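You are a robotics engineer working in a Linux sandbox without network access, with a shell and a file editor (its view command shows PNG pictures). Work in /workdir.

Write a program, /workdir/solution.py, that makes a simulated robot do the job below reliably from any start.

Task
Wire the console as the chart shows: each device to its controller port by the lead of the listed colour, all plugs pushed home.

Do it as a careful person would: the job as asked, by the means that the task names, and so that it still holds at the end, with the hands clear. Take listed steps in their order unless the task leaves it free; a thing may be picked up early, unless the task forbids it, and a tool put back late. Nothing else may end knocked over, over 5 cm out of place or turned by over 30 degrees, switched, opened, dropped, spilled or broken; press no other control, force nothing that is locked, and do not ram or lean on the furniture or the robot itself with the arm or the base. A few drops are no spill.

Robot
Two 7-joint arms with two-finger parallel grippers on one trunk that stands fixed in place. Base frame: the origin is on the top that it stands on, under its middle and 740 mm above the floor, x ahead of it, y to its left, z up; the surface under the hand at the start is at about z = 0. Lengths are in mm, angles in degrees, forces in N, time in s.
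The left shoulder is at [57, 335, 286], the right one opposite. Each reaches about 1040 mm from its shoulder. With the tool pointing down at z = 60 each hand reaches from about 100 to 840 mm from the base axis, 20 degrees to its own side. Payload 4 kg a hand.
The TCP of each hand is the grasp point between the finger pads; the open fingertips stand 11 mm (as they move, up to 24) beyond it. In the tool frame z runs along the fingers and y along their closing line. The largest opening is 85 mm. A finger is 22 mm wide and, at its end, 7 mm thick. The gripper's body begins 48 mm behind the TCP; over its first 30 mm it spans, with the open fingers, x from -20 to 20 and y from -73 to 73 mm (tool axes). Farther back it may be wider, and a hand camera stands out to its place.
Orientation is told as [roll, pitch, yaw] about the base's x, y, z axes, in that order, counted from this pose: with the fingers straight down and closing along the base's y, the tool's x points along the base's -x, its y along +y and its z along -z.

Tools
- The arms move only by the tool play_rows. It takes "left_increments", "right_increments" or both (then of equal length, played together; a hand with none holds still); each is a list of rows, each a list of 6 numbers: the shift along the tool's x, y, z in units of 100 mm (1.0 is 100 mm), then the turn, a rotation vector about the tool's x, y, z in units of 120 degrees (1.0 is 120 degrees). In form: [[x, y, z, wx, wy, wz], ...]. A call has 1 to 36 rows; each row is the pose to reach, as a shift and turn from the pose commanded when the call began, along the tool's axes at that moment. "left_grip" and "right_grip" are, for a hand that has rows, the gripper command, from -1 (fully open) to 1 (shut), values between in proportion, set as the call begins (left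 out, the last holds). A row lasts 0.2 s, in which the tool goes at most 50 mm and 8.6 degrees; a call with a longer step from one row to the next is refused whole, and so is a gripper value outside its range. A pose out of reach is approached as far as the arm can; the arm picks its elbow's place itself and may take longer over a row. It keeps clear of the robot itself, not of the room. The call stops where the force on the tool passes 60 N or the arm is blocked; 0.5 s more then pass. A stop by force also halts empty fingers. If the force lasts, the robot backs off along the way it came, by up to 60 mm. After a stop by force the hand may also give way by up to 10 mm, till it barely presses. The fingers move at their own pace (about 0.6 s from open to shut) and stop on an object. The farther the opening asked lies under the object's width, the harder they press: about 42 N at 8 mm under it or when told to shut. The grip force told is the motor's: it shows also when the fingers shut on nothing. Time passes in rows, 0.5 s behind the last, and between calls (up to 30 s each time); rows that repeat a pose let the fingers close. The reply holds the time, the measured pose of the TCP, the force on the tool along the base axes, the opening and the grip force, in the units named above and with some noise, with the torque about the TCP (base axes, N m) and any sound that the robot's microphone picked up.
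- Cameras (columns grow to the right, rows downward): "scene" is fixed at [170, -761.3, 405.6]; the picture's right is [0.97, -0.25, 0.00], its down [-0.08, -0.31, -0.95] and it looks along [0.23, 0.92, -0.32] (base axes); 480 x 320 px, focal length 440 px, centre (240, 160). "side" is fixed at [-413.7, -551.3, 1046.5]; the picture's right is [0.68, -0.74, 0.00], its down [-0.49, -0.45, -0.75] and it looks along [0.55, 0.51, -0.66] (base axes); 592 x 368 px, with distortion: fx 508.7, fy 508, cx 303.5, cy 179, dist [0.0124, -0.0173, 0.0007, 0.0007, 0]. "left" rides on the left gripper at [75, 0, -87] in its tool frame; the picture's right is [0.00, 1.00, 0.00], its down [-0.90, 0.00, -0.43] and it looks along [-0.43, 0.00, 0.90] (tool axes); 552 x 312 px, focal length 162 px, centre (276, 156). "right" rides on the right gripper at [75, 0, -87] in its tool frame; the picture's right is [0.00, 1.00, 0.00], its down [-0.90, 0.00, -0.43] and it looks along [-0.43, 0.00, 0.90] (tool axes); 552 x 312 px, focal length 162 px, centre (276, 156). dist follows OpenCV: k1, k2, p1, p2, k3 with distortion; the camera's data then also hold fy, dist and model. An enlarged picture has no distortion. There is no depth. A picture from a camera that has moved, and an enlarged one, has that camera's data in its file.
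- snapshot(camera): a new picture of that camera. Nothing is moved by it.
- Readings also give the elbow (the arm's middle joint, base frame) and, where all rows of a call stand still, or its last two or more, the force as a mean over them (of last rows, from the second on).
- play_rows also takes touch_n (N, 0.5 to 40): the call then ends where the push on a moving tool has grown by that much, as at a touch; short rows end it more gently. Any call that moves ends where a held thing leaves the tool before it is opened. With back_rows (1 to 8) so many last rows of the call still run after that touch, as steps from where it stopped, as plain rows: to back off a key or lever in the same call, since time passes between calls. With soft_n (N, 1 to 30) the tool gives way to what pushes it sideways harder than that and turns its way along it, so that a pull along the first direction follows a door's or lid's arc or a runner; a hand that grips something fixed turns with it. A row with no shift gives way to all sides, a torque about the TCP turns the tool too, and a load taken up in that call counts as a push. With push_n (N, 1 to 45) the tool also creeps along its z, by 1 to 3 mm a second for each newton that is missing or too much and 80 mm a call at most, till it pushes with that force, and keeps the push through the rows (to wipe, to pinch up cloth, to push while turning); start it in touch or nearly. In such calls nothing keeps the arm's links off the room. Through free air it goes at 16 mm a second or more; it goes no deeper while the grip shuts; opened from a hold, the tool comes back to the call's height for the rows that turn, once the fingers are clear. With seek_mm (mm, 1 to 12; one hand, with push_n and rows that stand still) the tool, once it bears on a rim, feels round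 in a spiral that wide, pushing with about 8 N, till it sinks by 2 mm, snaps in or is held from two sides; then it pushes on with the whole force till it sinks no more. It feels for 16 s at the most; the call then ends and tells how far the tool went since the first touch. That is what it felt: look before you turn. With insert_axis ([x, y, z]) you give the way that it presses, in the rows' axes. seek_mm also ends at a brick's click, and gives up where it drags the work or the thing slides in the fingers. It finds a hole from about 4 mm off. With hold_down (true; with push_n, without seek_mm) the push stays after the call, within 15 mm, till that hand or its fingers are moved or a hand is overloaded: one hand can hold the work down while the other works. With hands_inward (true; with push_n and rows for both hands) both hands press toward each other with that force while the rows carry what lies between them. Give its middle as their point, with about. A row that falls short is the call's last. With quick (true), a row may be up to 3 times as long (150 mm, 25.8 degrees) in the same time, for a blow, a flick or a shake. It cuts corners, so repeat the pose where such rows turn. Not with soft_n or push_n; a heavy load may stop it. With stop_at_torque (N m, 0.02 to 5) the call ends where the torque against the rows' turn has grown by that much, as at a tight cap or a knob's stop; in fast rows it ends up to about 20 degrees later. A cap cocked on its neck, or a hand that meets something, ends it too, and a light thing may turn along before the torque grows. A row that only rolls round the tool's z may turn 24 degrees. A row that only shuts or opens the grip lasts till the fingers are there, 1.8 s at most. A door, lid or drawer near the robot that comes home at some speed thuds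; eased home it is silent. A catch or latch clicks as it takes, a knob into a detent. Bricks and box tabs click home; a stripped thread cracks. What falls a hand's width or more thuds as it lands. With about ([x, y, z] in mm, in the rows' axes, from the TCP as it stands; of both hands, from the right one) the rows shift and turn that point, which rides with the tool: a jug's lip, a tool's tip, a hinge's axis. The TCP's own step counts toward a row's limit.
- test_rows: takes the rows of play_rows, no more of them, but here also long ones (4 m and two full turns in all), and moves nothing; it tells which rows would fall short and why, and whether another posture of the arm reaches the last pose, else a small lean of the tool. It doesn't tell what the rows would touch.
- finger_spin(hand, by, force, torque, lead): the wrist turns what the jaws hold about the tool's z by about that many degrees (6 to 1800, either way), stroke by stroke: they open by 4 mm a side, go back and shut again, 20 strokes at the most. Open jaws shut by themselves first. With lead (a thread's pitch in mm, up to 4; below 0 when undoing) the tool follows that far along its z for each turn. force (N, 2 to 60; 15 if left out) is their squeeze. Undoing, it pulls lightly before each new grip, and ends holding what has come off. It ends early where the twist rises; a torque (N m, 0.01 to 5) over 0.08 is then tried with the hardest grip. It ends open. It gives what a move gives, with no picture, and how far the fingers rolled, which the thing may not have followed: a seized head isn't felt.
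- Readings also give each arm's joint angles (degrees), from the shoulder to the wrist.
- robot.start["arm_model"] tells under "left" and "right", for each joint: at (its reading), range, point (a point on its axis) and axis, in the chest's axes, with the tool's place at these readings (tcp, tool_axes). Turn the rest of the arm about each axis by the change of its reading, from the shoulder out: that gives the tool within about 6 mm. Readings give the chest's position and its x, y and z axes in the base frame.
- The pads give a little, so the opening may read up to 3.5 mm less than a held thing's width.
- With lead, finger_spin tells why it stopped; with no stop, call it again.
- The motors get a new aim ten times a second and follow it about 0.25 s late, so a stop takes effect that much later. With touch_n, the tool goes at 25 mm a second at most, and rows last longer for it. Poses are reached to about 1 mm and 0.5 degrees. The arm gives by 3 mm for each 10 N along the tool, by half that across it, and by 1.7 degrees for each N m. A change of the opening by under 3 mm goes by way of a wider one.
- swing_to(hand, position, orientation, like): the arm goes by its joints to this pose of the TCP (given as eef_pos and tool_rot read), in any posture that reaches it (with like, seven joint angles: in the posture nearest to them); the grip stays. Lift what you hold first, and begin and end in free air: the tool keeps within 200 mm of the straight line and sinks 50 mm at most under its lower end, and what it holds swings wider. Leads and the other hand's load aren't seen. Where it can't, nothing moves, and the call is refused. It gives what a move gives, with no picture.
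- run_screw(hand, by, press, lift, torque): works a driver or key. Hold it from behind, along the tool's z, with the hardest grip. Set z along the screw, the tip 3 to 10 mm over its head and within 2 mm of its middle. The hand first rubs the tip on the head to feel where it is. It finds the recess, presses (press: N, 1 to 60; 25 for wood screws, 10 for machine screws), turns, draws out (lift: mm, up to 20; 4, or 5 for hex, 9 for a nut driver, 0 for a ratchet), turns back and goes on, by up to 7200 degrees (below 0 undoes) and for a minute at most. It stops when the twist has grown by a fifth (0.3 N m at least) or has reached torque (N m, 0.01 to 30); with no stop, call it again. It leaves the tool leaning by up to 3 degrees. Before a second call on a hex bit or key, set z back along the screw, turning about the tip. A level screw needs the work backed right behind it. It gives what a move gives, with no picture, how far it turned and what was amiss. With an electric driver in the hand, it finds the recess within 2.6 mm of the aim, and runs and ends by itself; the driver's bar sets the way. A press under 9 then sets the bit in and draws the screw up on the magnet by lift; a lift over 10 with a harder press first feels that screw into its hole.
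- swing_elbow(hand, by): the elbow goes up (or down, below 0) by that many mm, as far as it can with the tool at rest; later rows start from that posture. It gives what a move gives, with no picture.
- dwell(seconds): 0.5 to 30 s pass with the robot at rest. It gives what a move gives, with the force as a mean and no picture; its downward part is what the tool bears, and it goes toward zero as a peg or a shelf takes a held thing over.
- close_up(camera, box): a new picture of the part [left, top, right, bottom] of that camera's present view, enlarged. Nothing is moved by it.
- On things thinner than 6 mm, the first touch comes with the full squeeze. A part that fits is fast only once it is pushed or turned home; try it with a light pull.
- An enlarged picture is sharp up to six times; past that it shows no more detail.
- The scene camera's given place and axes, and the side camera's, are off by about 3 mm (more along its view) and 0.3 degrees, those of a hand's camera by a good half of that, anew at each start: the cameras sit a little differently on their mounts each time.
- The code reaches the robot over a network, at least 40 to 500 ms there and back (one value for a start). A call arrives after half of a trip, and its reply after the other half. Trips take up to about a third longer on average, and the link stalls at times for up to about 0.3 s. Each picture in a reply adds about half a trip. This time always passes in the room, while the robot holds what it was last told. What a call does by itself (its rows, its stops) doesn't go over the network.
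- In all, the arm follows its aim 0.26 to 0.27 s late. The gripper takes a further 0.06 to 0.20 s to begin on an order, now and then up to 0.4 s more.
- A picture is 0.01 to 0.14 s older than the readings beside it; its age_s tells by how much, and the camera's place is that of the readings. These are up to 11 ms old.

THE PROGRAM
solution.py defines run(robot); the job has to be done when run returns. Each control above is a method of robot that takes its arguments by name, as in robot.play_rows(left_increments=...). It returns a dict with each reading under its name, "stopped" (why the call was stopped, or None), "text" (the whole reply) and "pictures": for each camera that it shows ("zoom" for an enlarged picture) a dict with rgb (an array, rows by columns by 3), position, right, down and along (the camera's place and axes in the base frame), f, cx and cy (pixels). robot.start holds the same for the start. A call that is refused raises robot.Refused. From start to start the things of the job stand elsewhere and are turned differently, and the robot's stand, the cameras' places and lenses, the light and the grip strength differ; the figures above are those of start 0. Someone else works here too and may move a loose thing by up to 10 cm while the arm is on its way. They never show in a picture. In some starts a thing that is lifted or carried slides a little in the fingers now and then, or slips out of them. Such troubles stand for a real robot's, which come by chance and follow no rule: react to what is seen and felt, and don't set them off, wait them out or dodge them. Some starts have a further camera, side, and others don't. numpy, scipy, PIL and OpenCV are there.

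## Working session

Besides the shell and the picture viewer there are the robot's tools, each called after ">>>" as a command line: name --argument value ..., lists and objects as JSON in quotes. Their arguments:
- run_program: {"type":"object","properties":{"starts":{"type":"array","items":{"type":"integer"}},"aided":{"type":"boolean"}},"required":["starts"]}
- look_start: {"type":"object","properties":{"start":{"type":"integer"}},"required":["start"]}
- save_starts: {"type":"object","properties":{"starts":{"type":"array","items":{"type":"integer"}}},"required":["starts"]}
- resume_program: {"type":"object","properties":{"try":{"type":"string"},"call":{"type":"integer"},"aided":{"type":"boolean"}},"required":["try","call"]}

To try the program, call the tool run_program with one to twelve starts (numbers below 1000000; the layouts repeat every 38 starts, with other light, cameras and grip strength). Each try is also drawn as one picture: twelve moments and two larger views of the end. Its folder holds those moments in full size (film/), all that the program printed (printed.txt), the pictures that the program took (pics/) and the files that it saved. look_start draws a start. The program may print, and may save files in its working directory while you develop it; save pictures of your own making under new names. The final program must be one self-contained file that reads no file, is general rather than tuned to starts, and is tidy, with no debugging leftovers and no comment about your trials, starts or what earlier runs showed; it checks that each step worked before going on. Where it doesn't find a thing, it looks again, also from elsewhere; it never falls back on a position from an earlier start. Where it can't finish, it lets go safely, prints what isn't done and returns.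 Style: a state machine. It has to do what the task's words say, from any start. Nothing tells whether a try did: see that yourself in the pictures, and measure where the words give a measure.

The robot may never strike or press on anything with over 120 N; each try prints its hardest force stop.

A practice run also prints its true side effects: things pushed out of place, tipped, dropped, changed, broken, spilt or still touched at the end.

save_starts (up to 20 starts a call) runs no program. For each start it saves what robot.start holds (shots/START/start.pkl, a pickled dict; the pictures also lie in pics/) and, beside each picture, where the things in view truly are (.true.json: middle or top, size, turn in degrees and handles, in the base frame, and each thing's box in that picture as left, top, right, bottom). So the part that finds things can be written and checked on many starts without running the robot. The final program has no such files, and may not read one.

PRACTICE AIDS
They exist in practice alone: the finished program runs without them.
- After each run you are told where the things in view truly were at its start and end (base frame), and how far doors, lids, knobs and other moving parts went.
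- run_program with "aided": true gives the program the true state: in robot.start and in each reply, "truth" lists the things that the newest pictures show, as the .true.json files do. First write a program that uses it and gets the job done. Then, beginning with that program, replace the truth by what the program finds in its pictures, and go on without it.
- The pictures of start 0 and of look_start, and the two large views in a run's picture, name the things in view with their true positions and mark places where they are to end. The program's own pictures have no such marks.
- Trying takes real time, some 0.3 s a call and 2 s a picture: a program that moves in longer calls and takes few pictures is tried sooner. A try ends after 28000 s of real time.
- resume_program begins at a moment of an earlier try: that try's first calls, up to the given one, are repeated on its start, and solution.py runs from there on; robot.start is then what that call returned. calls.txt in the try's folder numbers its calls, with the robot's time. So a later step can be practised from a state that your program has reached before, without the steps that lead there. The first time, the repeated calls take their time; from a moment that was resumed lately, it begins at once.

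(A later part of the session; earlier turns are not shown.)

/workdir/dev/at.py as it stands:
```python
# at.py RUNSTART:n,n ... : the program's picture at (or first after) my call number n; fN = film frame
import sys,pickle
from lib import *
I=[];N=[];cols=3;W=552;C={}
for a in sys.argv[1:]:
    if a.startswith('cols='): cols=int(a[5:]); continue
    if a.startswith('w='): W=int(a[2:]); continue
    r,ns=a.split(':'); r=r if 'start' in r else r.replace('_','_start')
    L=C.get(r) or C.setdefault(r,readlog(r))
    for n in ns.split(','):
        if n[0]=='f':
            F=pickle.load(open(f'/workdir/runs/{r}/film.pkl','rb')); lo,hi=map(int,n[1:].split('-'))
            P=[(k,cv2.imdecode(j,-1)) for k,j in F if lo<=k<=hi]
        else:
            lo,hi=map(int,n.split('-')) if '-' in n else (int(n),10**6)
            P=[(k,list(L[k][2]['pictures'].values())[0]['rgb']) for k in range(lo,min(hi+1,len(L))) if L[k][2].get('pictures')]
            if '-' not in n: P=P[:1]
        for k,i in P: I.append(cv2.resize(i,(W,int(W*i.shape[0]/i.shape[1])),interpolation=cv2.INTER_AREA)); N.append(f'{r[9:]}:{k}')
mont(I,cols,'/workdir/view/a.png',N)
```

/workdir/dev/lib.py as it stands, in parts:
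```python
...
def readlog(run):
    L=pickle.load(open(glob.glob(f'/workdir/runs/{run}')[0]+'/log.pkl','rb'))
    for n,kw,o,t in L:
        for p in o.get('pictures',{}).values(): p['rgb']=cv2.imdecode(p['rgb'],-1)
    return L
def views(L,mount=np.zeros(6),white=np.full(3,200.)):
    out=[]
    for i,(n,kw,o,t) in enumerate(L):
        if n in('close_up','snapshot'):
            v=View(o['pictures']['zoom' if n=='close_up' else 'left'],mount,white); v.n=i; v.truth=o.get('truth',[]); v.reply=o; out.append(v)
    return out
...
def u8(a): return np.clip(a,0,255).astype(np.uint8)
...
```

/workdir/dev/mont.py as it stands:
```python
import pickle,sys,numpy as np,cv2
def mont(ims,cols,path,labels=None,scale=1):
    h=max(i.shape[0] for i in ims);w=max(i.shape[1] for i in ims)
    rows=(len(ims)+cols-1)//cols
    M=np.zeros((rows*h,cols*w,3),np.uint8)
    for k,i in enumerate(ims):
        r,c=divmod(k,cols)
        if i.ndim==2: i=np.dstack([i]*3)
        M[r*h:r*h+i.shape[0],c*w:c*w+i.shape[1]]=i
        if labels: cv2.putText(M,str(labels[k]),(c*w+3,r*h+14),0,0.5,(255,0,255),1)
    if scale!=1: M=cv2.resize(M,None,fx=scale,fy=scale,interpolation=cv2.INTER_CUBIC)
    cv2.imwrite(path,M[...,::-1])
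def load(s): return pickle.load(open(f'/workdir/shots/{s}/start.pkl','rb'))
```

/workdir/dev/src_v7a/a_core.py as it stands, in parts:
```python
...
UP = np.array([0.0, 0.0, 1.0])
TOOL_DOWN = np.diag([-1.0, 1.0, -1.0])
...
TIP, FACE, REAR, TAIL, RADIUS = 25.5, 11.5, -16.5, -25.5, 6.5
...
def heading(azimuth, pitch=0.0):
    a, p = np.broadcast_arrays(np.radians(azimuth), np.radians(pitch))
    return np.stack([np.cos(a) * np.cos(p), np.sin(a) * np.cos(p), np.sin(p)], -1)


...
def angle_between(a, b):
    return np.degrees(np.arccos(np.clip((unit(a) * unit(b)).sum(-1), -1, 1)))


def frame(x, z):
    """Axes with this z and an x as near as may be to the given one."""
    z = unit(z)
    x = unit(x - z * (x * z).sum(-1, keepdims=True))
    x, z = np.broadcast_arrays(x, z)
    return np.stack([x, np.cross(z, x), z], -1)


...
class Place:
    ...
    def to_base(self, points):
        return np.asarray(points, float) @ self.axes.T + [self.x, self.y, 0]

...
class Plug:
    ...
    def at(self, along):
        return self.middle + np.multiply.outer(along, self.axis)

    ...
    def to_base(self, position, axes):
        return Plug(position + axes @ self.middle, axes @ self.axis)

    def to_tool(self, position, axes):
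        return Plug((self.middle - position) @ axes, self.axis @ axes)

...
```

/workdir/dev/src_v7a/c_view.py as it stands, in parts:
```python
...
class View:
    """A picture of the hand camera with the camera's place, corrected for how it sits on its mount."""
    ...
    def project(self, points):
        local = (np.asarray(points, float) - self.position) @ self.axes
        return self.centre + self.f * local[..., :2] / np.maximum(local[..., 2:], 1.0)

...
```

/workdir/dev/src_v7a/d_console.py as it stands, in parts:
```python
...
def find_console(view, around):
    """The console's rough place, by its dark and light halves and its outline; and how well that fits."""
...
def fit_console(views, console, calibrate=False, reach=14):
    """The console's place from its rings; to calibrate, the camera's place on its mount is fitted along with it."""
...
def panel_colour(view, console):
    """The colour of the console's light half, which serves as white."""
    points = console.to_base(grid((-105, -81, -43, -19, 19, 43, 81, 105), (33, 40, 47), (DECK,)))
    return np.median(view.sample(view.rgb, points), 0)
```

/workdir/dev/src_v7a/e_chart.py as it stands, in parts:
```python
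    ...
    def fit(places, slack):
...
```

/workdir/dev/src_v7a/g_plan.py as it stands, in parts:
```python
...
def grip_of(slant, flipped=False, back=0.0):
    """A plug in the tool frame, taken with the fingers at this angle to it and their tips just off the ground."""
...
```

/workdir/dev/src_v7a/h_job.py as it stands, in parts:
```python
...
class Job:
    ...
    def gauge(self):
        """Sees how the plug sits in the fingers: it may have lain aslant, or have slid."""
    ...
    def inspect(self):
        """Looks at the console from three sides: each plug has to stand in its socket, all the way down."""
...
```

```bash
cd /workdir/dev; cat t_held2.py; cat snap.py | head -50
```

```text
from lib import *
import sol,sys
H=[o for o in pickle.load(open('/workdir/dev/held012.pkl','rb')) if o['kind']!='aim']
def mk(rim,near=66):
    return np.vstack([np.c_[points, np.full(len(points), weight / len(points))] for weight, points in (
    (0.30, grid((FACE - 0.1,), (rim,), np.linspace(-near, near, 12), (1,), (0.1,))),
    (0.30, grid((REAR + 0.1,), (rim,), np.linspace(-near, near, 12), (-1,), (0.1,))),
    (0.12, grid((19, 21, 23), (1.75,), (-90, 90), (0,), (1,))),
    (0.13, grid((TIP-0.1,), (0.9,), (-70, 0, 70), (1,), (0,))),
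    (0.10, grid((-23,), (3.0,), (-90, 90), (0,), (1,))),
    (0.05, grid((TAIL,), (2.6,), (-50, 0, 50), (-1,), (0,))))])
E=mk(6.2,70)
def edge_scores(view, middles, axes, reach):
    side = unit(np.cross(axes, middles - view.position))
    own_axes = np.stack([axes, np.cross(axes, side), side], 1)
    along, out, angle, normal_along, normal_out, weight = E.T
    profile = [view.sample(view.tones, middles[:, None] + (heading(angle)[:, [2, 0, 1]] * (out + step * normal_out)[:, None]
                                                    + np.outer(along + step * normal_along, [1, 0, 0])) @ own_axes)
        for step in reach*np.array([-3,-1,1,3])]
    before,at,after = np.linalg.norm(np.diff(profile,axis=0), axis=-1)
    return at / (at + before + after + 0.12) @ weight
def fit_held(view, plug, hinge, turns=np.arange(-45, 76, 3)):
    sight = unit(plug.middle - view.position)
    moves, best = np.array([np.cross(hinge, sight), sight, hinge]), np.zeros(4)
    coarse = grid(np.arange(-10, 10.1, 0.5), np.arange(-6, 7, 3), (-0.5, 0, 0.5), turns)
    fine = grid(*[np.arange(-2, 3)] * 4) * [0.3, 1.5, 0.25, 1.5]
    for changes, reach in ((coarse, 0.5), (fine, 0.3), (fine, 0.25), (fine / 2, 0.25), (fine / 4, 0.25)):
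        tries = best + changes
        turn = np.radians(tries[:, 3:])
        plugs = Plug(plug.middle + tries[:, :3] @ moves, plug.axis * np.cos(turn) + np.cross(hinge, plug.axis) * np.sin(turn))
        scores = edge_scores(view, plugs.middle, plugs.axis, reach) - tries ** 2 @ [0, 1e-3, 0, 1e-5]
        best = tries[scores.argmax()]
    return plugs[scores.argmax()], float(scores.max())
def fit(o,**k):
    v=View(o['pic'],o['mount'],np.full(3,200.)); g=grip_of(o['slant'],back=o['back'])
    p,s=fit_held(v,g.to_base(*o['pose']),o['pose'][1][:,1],**k); t=p.to_tool(*o['pose'])
    return v,p,s,t.at(TIP)-g.at(TIP),np.degrees(np.arctan2(t.axis[0],t.axis[2]))-o['slant'],g
if __name__=='__main__':
    R={}
    for o in H:
        v,p,s,d,a,g=fit(o)
        fw=d@[g.axis[2],0,-g.axis[0]]
        R.setdefault((o['run'][9:],o['take'],o['col'],o['slant']),[]).append(f"{o['kind'][0]}{o['n']} {s:.2f} a{a:+.0f} f{fw:+.1f} t{d@g.axis:+.1f}"+(' '+o['res'].split('[')[1].split()[0]+o['res'][-5:] if o['res'] else ''))
    for k,v in R.items(): print(*k,' | '.join(v))
# snap.py RUN_START : replays a try once and saves the job's state at each state change to /tmp/st/RUN/<call>_<state>.pkl
import os; os.environ['OMP_NUM_THREADS']=os.environ['OPENBLAS_NUM_THREADS']='1'
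import pickle,glob,types,sys,io,contextlib,dataclasses
import numpy as np, cv2
class Stop(BaseException): pass
def plain(x):
    if type(x).__module__=='old':
        return ('@',type(x).__name__,{k:plain(v) for k,v in x.__dict__.items() if k not in('robot','arm','room','hand','table','planner','eye','chart_view','colours','dice','points')})
    if isinstance(x,dict): return type(x)({k:plain(v) for k,v in x.items() if k!='pictures'})
    if isinstance(x,(list,tuple)): return type(x)(plain(v) for v in x)
    return x
def main(run):
    d=f'/workdir/runs/{run}'; out=f'/tmp/st/{run}'; os.makedirs(out,exist_ok=True)
    L=pickle.load(open(d+'/log.pkl','rb'))
    M=types.ModuleType('old'); sys.modules['old']=M
    exec(open(d+'/solution.py').read().split('# ======== DEV')[0],M.__dict__)
    def dec(o): return {**o,'pictures':{k:{**p,'rgb':cv2.imdecode(p['rgb'],-1)} for k,p in o.get('pictures',{}).items()}}
    class R:
        class Refused(Exception): pass
        start=dec(L[0][2]); i=0
        def __getattr__(s,name):
            def f(**kw):
                s.i+=1
                if s.i>=min(len(L),int(os.environ.get('N',9999))) or L[s.i][0]!=name: raise Stop()
                if 'refused' in L[s.i][2]: raise s.Refused(L[s.i][2]['refused'])
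                return dec(L[s.i][2])
            return f
    r=R(); job=M.Job(r); state=job.make_room
    try:
        with contextlib.redirect_stdout(io.StringIO()):
            while state:
                if state.__name__ not in('make_room','seek_console','seek_chart','study_console','choose','lower','sweep'):
                    big=state.__name__ in('approach','lay_down','hoist')
                    J=plain(job)
                    if not big: J[2]['view']=None
                    pickle.dump(dict(job=J,room=plain(job.room),hand=plain(job.hand),eye=dict(mount=job.eye.mount,white=job.eye.white),failed=plain(job.planner.failed),
                        shares={k:(v*255).astype(np.uint8) for k,v in job.table.shares.items()} if big else None,start=plain(L[0][2])),open(f'{out}/{r.i:04}_{state.__name__}.pkl','wb'))
                try: state=state()
                except Exception as e: state=job.after_setback(state,e)
    except Stop: pass
    print(run,r.i,len(L))
if __name__=='__main__': main(sys.argv[1])
```

```bash
cd /workdir/dev; cat > g_data.py <<'E'
# collects the gauge pictures of runs into gauge.pkl
from lib import *
import re,os
D=pickle.load(open('gauge.pkl','rb')) if os.path.exists('gauge.pkl') else {}
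for r in sorted(sum([glob.glob(f'/workdir/runs/{a}*') for a in sys.argv[1:]],[])):
    r=os.path.basename(r); L=readlog(r); V=views(L[:30])
    c,_=find_console(V[0],[330,90]); c,_=fit_console(V[:1],c)
    c,m=fit_console([V[k] for k in (3,4,7,8)],c,True); w=panel_colour(V[4],c)
    rows=open(f'/workdir/runs/{r}/printed.txt').read().split('\n'); n=0; first=False
    for i,l in enumerate(rows):
        x=re.match(r'\s+\[(\d+)\]',l)
        if x: n=int(x[1])
        x=re.match(r'Taking (\w+) .* slant (\d+)',l)
        if x: col,slant,back,first=x[1],int(x[2]),0,True
        if l.startswith(('Unplugging','Plugging the')): slant,back,first=35,2,True
        if l.startswith('   gauge'):
            nxt=[y.strip()[:40] for y in rows[i+1:i+45] if re.match(r'\s*(feel|thrust|depth|Setback|gauge|The )',y)][:4]
            pics=[{**L[k][2]['pictures']['zoom'],'rgb':cv2.imencode('.png',L[k][2]['pictures']['zoom']['rgb'])[1]} for k in (n,n-2)]
            o=L[n-1][2]; pose=np.array(o['left_eef_pos']),Rotation.from_euler('xyz',o['left_tool_rot'],degrees=True).as_matrix()@TOOL_DOWN
            D[r[:4]+r[9:],n]=dict(pics=pics,pose=pose,mount=m,white=w,col=col,slant=slant,back=back,first=first,line=l.strip(),nxt=nxt); first=False
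pickle.dump(D,open('gauge.pkl','wb')); print(len(D))
E
python3 g_data.py 017 018; cat > g_show.py <<'E'
from lib import *
D=pickle.load(open('gauge.pkl','rb'))
def get(k):
    o=D[k]; V=[View({**p,'rgb':cv2.imdecode(p['rgb'],-1)},o['mount'],o['white']) for p in o['pics']]
    return o,V,grip_of(o['slant'],back=o['back'])
def outline(im,v,p,col,z):
    e=frame(v.position-p.middle,p.axis)
    for al,r in((FACE,6.2),(REAR,6.2),(TAIL,2.6),(TIP,0.8)):
        P=v.project(p.at(al)+r*heading(np.arange(0,361,15))@e.T)
        cv2.polylines(im,[np.int32(z(P)*16)],False,col,1,16,4)
def show(keys,fit=fit_held):
    I=[];N=[]
    for k in keys:
        o,V,g=get(k); nom=g.to_base(*o['pose']); p,s=fit(V,nom,*o['pose']); t=p.to_tool(*o['pose'])
        x0=int(V[0].project(nom.middle)[0])-45
        raw=cv2.resize(u8(255*(V[0].rgb[20:,x0:x0+90]/255)**0.6),None,fx=2.2,fy=2.2,interpolation=cv2.INTER_CUBIC); im=raw.copy()
        z=lambda P:(P-[x0,20]+.5)*2.2-.5
        outline(im,V[0],nom,(0,255,255),z); outline(im,V[0],p,(255,0,255),z)
        a=angle_between(t.axis,UP)-o['slant']
        print(k,o['col'],o['slant'],o['line'],'|',round(s,2),np.round(t.at(TIP)-g.at(TIP),1),round(a),o['nxt'])
        I.append(np.hstack([raw,im])); N.append(f'{k} {s:.2f} {a:.0f}')
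    mont(I,4,'/workdir/view/a.png',N)
if __name__=='__main__': show([(a.split(':')[0],int(a.split(':')[1])) for a in sys.argv[1:]])
E
python3 g_show.py 018_13:351 018_14:123 018_7:315 017_3:187 017_7:90 018_1:230 018_1:144 017_22:234
```

```text
176
('018_13', 351) blue 35 gauge 0.28 [-11.5   1.4  -0.9] -22 | 0.27 [-8.5  0.6 -4.8] 9 ['feel -2.0', 'thrust 6 -1.2 [-0.9  0.4]', 'thrust 4 4.7 [-0.1 -0.3]', 'depth 18.0 tips 0.7 spring 0.3 False']
('018_14', 123) white 35 gauge 0.35 [ 1.3  1.2 -0.7] 22 | 0.34 [-1.5  1.3  2.1] -3 ["Setback in 'gauge': the hand has no room"]
('018_7', 315) green 35 gauge 0.26 [-9.7  1.2 -2.6] 10 | 0.26 [ 4.7  1.  -1.2] 12 ['feel 1.2', 'thrust 6 7.1 [-0.1 -0.9]', 'depth 17.8 tips 1.5 spring 0.0 True', 'The green plug is home in START BUTTON.']
('017_3', 187) yellow 30 gauge 0.24 [ 6.9  1.2 -5. ] 17 | 0.24 [ 7.4  1.2 -5. ] 17 ['feel 1.0 [ 0.3 -0.1]', 'thrust 6 1.3 [-0.7 -0.8]', 'thrust 4 7.8 [-1.9 -1.6]', 'depth 14.6 [-1.6 -1.8] 0.3 True']
('017_7', 90) white 35 gauge 0.33 [11.   0.1  2.7] 11 | 0.36 [11.9 -0.5  1.4] 13 ['feel 0.6 [1.2 0. ]', 'feel 0.9 [-0.6  0.1]', 'thrust 6 1.1 [ 0.3 -0.3]', 'thrust 4 7.8 [-3.6  1.4]']
('018_1', 230) yellow 50 gauge 0.32 [-7.4  0.2  2.9] -19 | 0.34 [-7.8  0.1  3.8] -18 ['feel 1.6', 'thrust 6 2.0 [-0.6  0.1]', 'thrust 4 9.5 [-2.3  0.2]', 'depth 16.5 tips 2.3 spring 0.1 True']
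('018_1', 144) red 50 gauge 0.35 [-2.4 -0.6  2.9] -9 | 0.35 [-2.2 -0.6  2.9] -9 ['feel 0.6', 'thrust 6 0.9 [0.3 0.6]', 'thrust 4 8.6 [-2.3 -1. ]', 'depth 14.7 tips 5.4 spring -0.0 True']
('017_22', 234) blue 35 gauge 0.43 [ 3.5  1.4 -2.8] 13 | 0.43 [ 5.5  0.9 -4.5] 19 ['feel -0.7 [10.4 -0.3]', 'feel -0.9 [ 7.3 -0.6]', 'thrust 6 -0.7 [-3.3  0.1]', 'thrust 4 5.5 [-10.7   1.5]']
```

View /workdir/view/a.png

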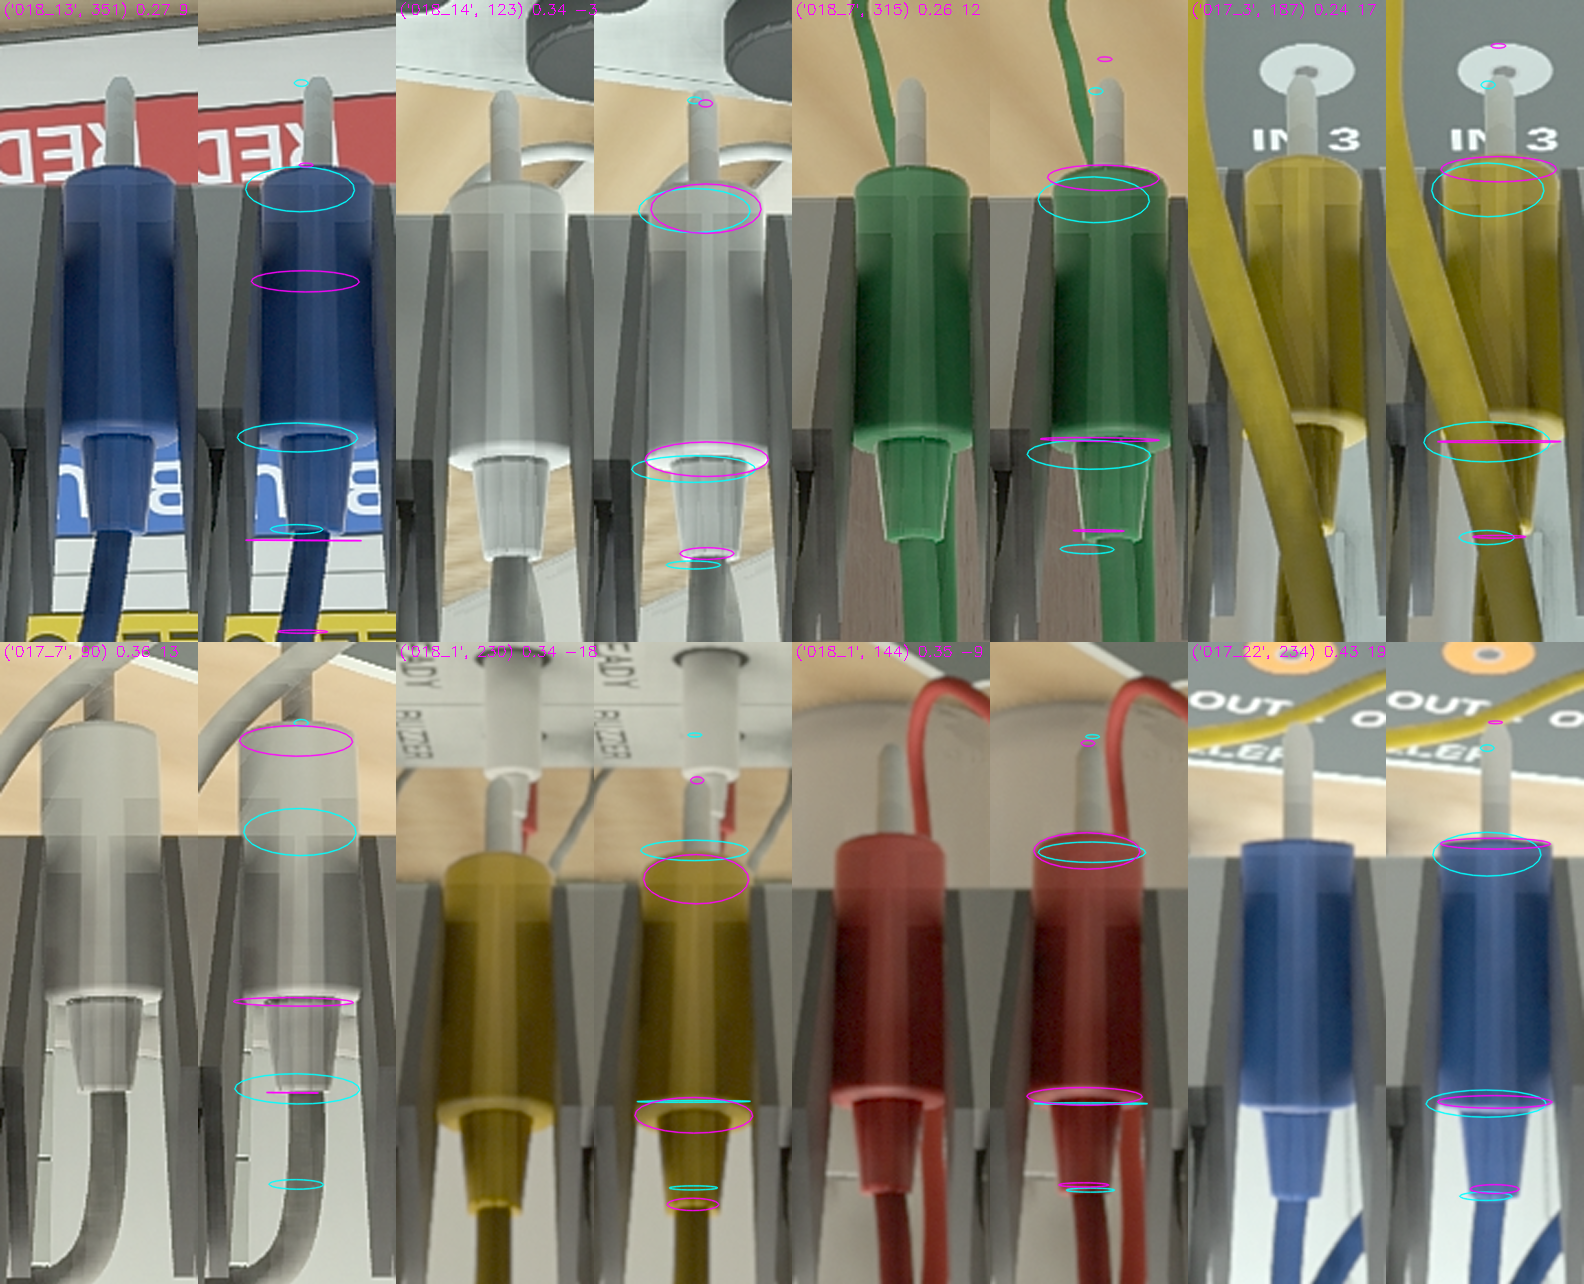

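```bash
cd /workdir/dev; cat > g_all.py <<'E'
from g_show import *
import multiprocessing as mp, inspect, sol
src=inspect.getsource(sol.fit_held)
def variant(*reps):
    s=src
    for a,b in reps: assert a in s; s=s.replace(a,b)
    G=dict(sol.__dict__); exec(s,G); return G['fit_held']
F=[sol.fit_held,variant(('(-0.5, 0, 0.5)','np.arange(-2.4, 2.5, 0.8)'))]
def one(k):
    o,V,g=get(k); R=[]
    for f in F:
        t0=time.process_time(); p,s=f(V,g.to_base(*o['pose']),*o['pose']); t=p.to_tool(*o['pose'])
        R.append([s,*(t.at(TIP)-g.at(TIP)),angle_between(t.axis,UP)-o['slant'],time.process_time()-t0])
    return R
if __name__=='__main__':
    cv2.setNumThreads(1); K=[k for k in D if D[k]['first']]
    R=np.array(mp.Pool(2).map(one,K))
    for i in range(len(F)): print(np.percentile(R[:,i],[0,5,25,50,75,95,100],axis=0))
    for k,r in zip(K,R):
        if abs(r[0,4]-r[1,4])>5 or r[1,0]<0.33 or abs(r[1,4])>7: print(k,D[k]['col'],r[0,:5],r[1,:5],D[k]['nxt'][:3])
E
OMP_NUM_THREADS=1 OPENBLAS_NUM_THREADS=1 python3 g_all.py
```

```text
[[  0.24  -8.51  -1.38  -5.   -18.3    1.02]
 [  0.34  -2.87  -1.25  -1.54  -7.92   1.05]
 [  0.37  -0.43  -0.4   -0.22  -0.9    1.1 ]
 [  0.4    0.49   0.31   0.91   0.     1.15]
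 [  0.43   1.57   1.     1.89   1.2    1.23]
 [  0.47   2.96   1.37   3.06   5.61   1.29]
 [  0.52  11.94   1.39   5.67  16.8    1.95]]
[[  0.33  -7.82  -2.09  -4.43 -18.3    2.23]
 [  0.35  -2.87  -1.29  -1.46  -9.06   2.28]
 [  0.38  -0.33  -0.46  -0.27  -0.6    2.35]
 [  0.41   0.57   0.26   0.83   0.     2.46]
 [  0.43   1.56   1.06   1.85   1.2    2.61]
 [  0.47   2.92   1.72   3.07   5.4    2.75]
 [  0.52  11.94   2.11   5.21  13.2    3.03]]
('017_22', 63) white [  0.38  -4.05  -0.5    2.26 -10.2 ] [  0.38  -3.88  -0.56   2.01 -10.2 ] ['feel 2.2 [-0.8 -0.3]', 'thrust 6 6.4 [-1.3  0.6]', 'depth 14.9 [-1.   0.5] 0.9 True']
('017_22', 525) red [ 0.38  2.33  0.31 -1.55  4.5 ] [ 0.38 -0.05 -1.17  1.34 -1.2 ] ['feel 1.9 [-2.3 -0.7]', 'thrust 6 6.3 [1.  0.9]', 'depth 15.2 [-0.5  0.3] 1.4 True']
('017_3', 187) yellow [ 0.24  7.37  1.2  -5.   16.8 ] [0.36 0.97 1.35 0.47 1.2 ] ['feel 1.0 [ 0.3 -0.1]', 'thrust 6 1.3 [-0.7 -0.8]', 'thrust 4 7.8 [-1.9 -1.6]']
('017_7', 90) white [ 0.36 11.94 -0.5   1.35 13.2 ] [ 0.36 11.94 -0.55  1.35 13.2 ] ['feel 0.6 [1.2 0. ]', 'feel 0.9 [-0.6  0.1]', 'thrust 6 1.1 [ 0.3 -0.3]']
('017_7', 290) blue [  0.5   -4.71  -0.12   2.59 -13.8 ] [  0.5   -4.71  -0.12   2.59 -13.8 ] ['feel 5.3', 'depth 15.5 [-0.6 -0.1] 1.0 True', 'The blue plug is home in IN 1.']
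('017_7', 424) green [  0.43  -4.62   1.08   2.18 -15.9 ] [  0.43  -4.62   1.13   2.18 -15.9 ] ['feel 6.0', 'depth 14.7 [ 0.5 -0.2] 0.7 True', 'The green plug is home in IN 2.']
('018_1', 144) red [ 0.35 -2.16 -0.62  2.92 -9.  ] [ 0.35 -2.36 -0.61  3.1  -9.6 ] ['feel 0.6', 'thrust 6 0.9 [0.3 0.6]', 'thrust 4 8.6 [-2.3 -1. ]']
('018_1', 230) yellow [  0.34  -7.82   0.13   3.82 -18.3 ] [  0.34  -7.82   0.13   3.82 -18.3 ] ['feel 1.6', 'thrust 6 2.0 [-0.6  0.1]', 'thrust 4 9.5 [-2.3  0.2]']
('018_10', 299) blue [  0.37  -2.95  -1.1   -0.91 -15.3 ] [  0.37  -2.95  -1.08  -0.91 -15.3 ] ['feel 1.9', 'thrust 6 6.6 [0.6 0.7]', 'depth 13.0 tips 4.6 spring 0.1 True']
('018_11', 153) red [ 0.43  2.91  1.37 -1.71  7.2 ] [ 0.43  2.91  1.41 -1.71  7.2 ] ['feel 0.6', 'thrust 6 1.0 [-0.4  0. ]', 'thrust 4 7.7 [2.1 0. ]']
('018_11', 298) blue [  0.37  -3.28   1.34   4.45 -15.6 ] [  0.37  -3.28   1.31   4.45 -15.6 ] ['feel 2.0', 'thrust 6 6.6 [-0.6  0.3]', 'depth 17.5 tips 4.2 spring 0.1 True']
('018_13', 351) blue [ 0.27 -8.51  0.64 -4.81  9.  ] [ 0.45  1.46  1.92 -1.58  1.5 ] ['feel -2.0', 'thrust 6 -1.2 [-0.9  0.4]', 'thrust 4 4.7 [-0.1 -0.3]']
('018_14', 297) white [ 0.37 -0.44  1.37  2.92 -4.8 ] [ 0.35  0.31  1.23  0.5  -7.8 ] ['feel 6.2', 'depth 15.9 tips 5.4 spring 0.1 True', 'The white plug is home in READY LAMP.']
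('018_14', 445) yellow [  0.39  -4.28   1.06   3.86 -12.9 ] [  0.39  -4.28   1.05   3.86 -12.9 ] ['feel 1.9', 'thrust 6 7.6 [-1.   0.8]', 'depth 14.7 tips 5.4 spring 0.1 True']
('018_16', 409) blue [  0.43  -6.05  -0.33   5.67 -16.2 ] [  0.43  -5.84  -0.32   5.21 -16.5 ] ['feel 3.1', 'thrust 6 7.7 [-1.1  0.4]', 'depth 17.2 tips 7.0 spring 0.1 True']
('018_7', 315) green [ 0.26  4.67  1.04 -1.21 12.  ] [ 0.4   3.02  1.87 -1.36  3.9 ] ['feel 1.2', 'thrust 6 7.1 [-0.1 -0.9]', 'depth 17.8 tips 1.5 spring 0.0 True']
```

```bash
cd /workdir/dev; for s in 14 15 16; do grep -n -B4 -E "Unplugging|Setback in '(approach|take)" ../runs/018_start$s/printed.txt | grep -E "close_up|Unpl|Setb|found" | cut -c1-100 | tr '\n' ' '; echo; done; python3 at.py 018_14:48,126-142,172 cols=4 w=414
```

```text
72-   [58] close_up 74-   found [(54.0, -138.0, 6.0, -140)] 75:Unplugging the lead, as the hand has no room at the white plug. 186-   [145] close_up 188:Unplugging the lead, as no loose white plug is found. 244-   [188] close_up 247-   found [(151.0, -149.0, 6.0, -130)] 248:Unplugging the lead, as the hand has no room at the white plug. 
188-   [142] close_up 190-   found [(196.0, -106.0, 6.0, 1)] 191:Unplugging the lead, as the hand has no room at the red plug. 489-   [352] close_up 493:Setback in 'take': the fingers came down on something. 
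75-   [59] close_up 77-   found [(202.0, -183.0, 6.0, -84)] 78:Unplugging the lead, as the hand has no room at the white plug. 353-   [261] close_up 355-   found [(-307.0, 152.0, 6.0, 36), (-322.0, 173.0, 6.0, 40)] 356:Setback in 'approach': the hand has no room at the blue plug. 621-   [460] close_up 624:Setback in 'take': the fingers closed to 0 mm, not on a plug. 
```

View /workdir/view/a.png

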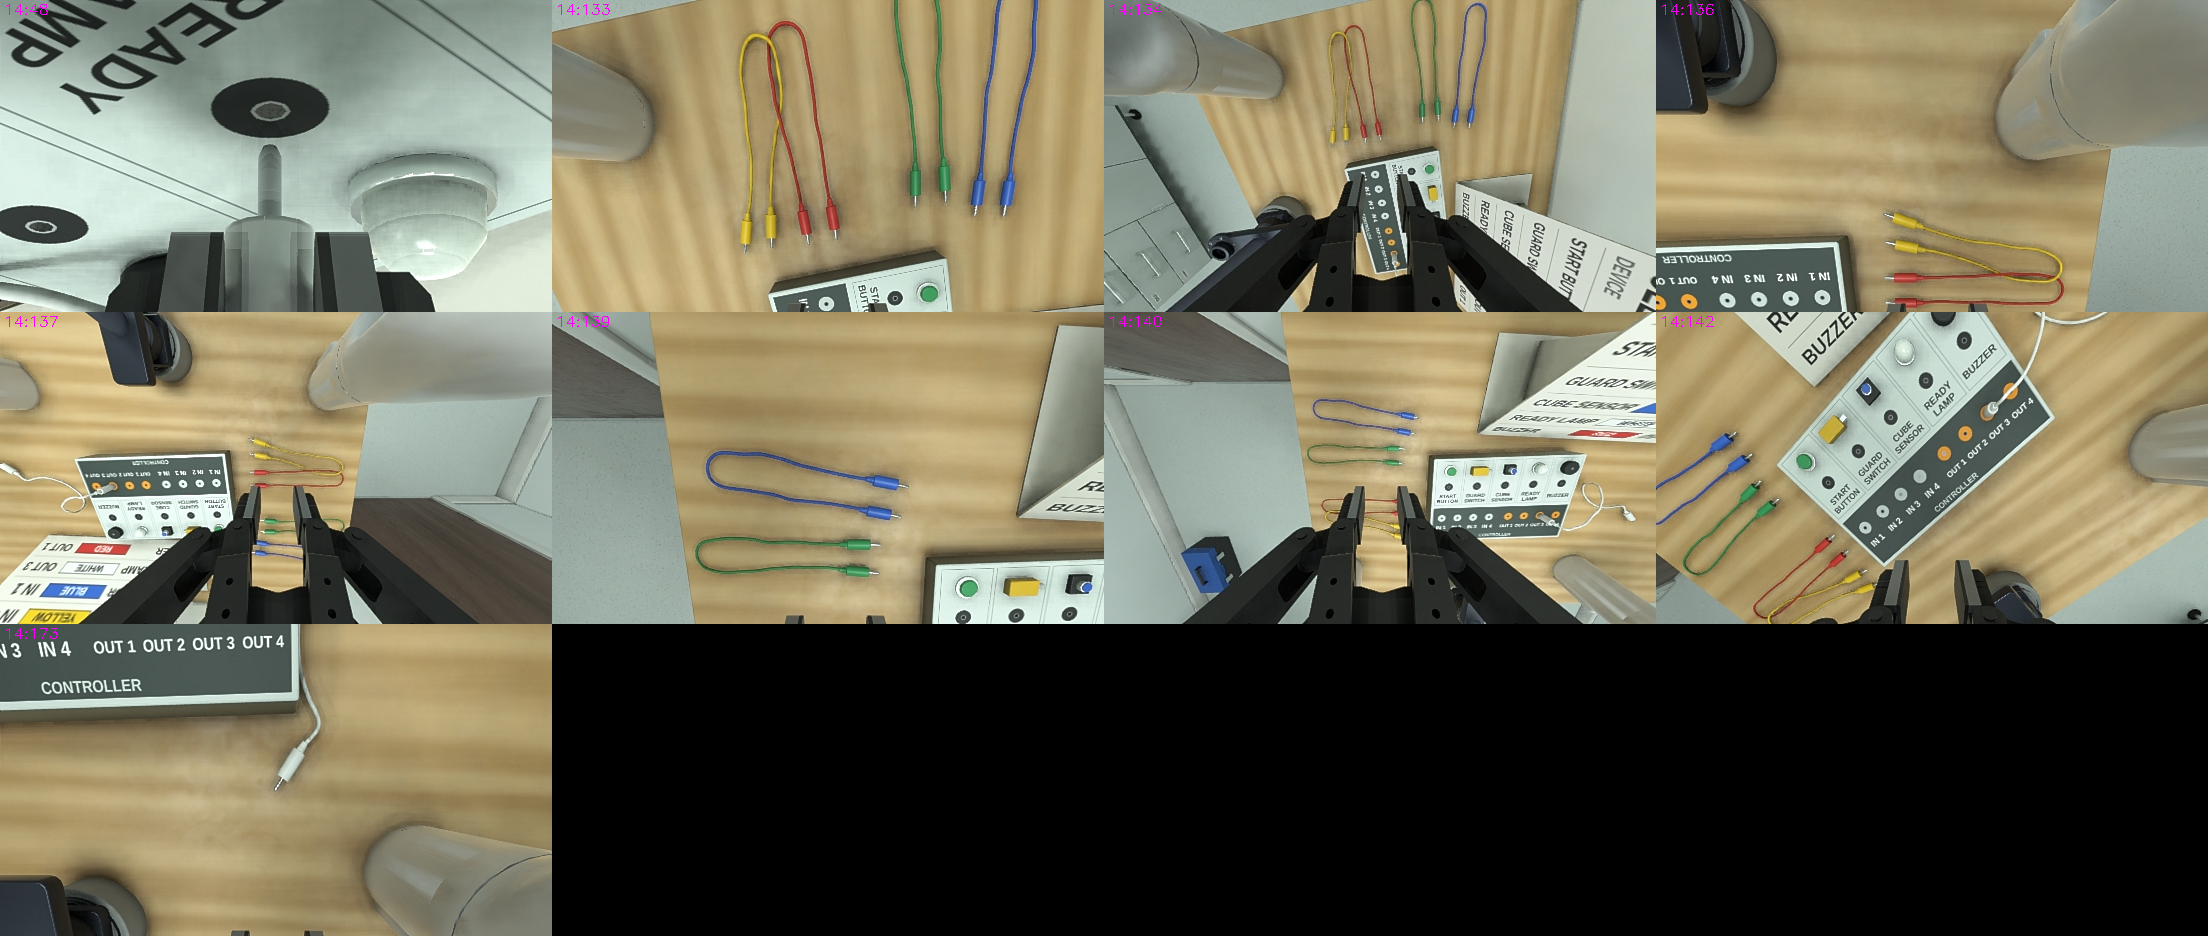

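```bash
cd /workdir/dev; grep -n "stances(\|\.steps(\|strain(" src/*.py | cut -c1-150; sed -n 1,40p src/e_chart.py
```

```text
src/b_motion.py:207:    def strain(self, q):
src/b_motion.py:213:    def stances(self, position, axes, shifts=()):
src/b_motion.py:244:        order = np.argsort(cost + self.strain(q))
src/g_plan.py:100:        strains = self.hand.strain(postures) if len(postures) else ()
src/g_plan.py:147:            q = self.hand.stances(wait, axes, [position - wait, self.hand.arm.lifted(position, axes, LIFT) - wait])
src/g_plan.py:149:                return self.steps(position, axes, width, grip, q, cost + STANDOFF - distance)
src/g_plan.py:206:                q = self.hand.stances(position + HOVER * UP, axes, [-HOVER * UP, -HOVER * UP - BACK * axes[:, 2]])
src/g_plan.py:211:                steps += self.steps(position, axes, AJAR + 2, grip, q, cost)
src/g_plan.py:225:        order = np.argsort(np.hypot(joint_travel(q, self.hand.joints), joint_travel(q, goal)) + self.hand.strain(q) + costs)


# ---------------------------------------------------------------- the chart

def on_card(x, height):
    """Points of the chart's leaning face, in the chart's own frame."""
    x, height = np.broadcast_arrays(x, height)
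    return np.stack([x, height * np.sin(CARD_LEAN), height * np.cos(CARD_LEAN)], -1)


def find_chart(view, console):
    """The chart's place behind the console, by its column of swatches; and how well that fits."""
    painted = np.max([view.colours[name] for name in COLOURS if name != "white"], 0)
    paper = view.colours["white"]

    def fit(places, slack):
        ends = np.r_[SWATCH[0] + slack + np.arange(3) * 4, SWATCH[1] - slack - np.arange(3) * 4]
        rims = np.r_[SWATCH[0] - 1.5 - slack, SWATCH[1] + 1.5 + slack, 3 + slack - CARD_HALF, CARD_HALF - 3 - slack]
        inner = grid(ends, np.add.outer(CARD_ROWS, [slack - 11, 0, 11 - slack]).ravel())
        outer = np.vstack([grid(ends, np.add.outer(CARD_ROWS, [-15 - slack, 15 + slack]).ravel()),
                           grid(rims, np.add.outer(CARD_ROWS, [-9, 0, 9]).ravel())])
        origins, axes = places * [1, 1, 0], frame(heading(places[:, 2]), UP)
        inner, outer = (view.project(placed(on_card(*points.T), origins, axes)) for points in (inner, outer))
        return (lookup(painted, inner) * view.holds(inner)).mean(1) * lookup(paper, outer).mean(1)

    places = grid(np.arange(-240, 241, 8), np.arange(100, 330, 8), np.arange(-40, 41, 5))
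    places = np.c_[console.to_base(places)[:, :2], console.yaw + places[:, 2]]
    best = places[np.concatenate([fit(part, 4) for part in np.array_split(places, 20)]).argmax()]
    for step in (4, 2, 1, 0.5):
        places = best + grid(*[np.arange(-3, 4)] * 3) * [step, step, step / 2]
        scores = fit(places, 0.5)
        best = places[scores > scores.max() - 1e-3].mean(0)
    return Place(*best), float(scores.max())


def inked(view, points, light_on_dark=False):
    """How much ink there is at each point of a printed patch (0 to 1)."""
    grey = view.sample(view.rgb.mean(2), points) * (-1 if light_on_dark else 1)
    ink = cv2.morphologyEx(grey, cv2.MORPH_BLACKHAT, np.ones((21, 21)))
    return ramp(ink / (np.percentile(ink, 98) + 1e-3), 0.15, 1).astype(np.float32)
```

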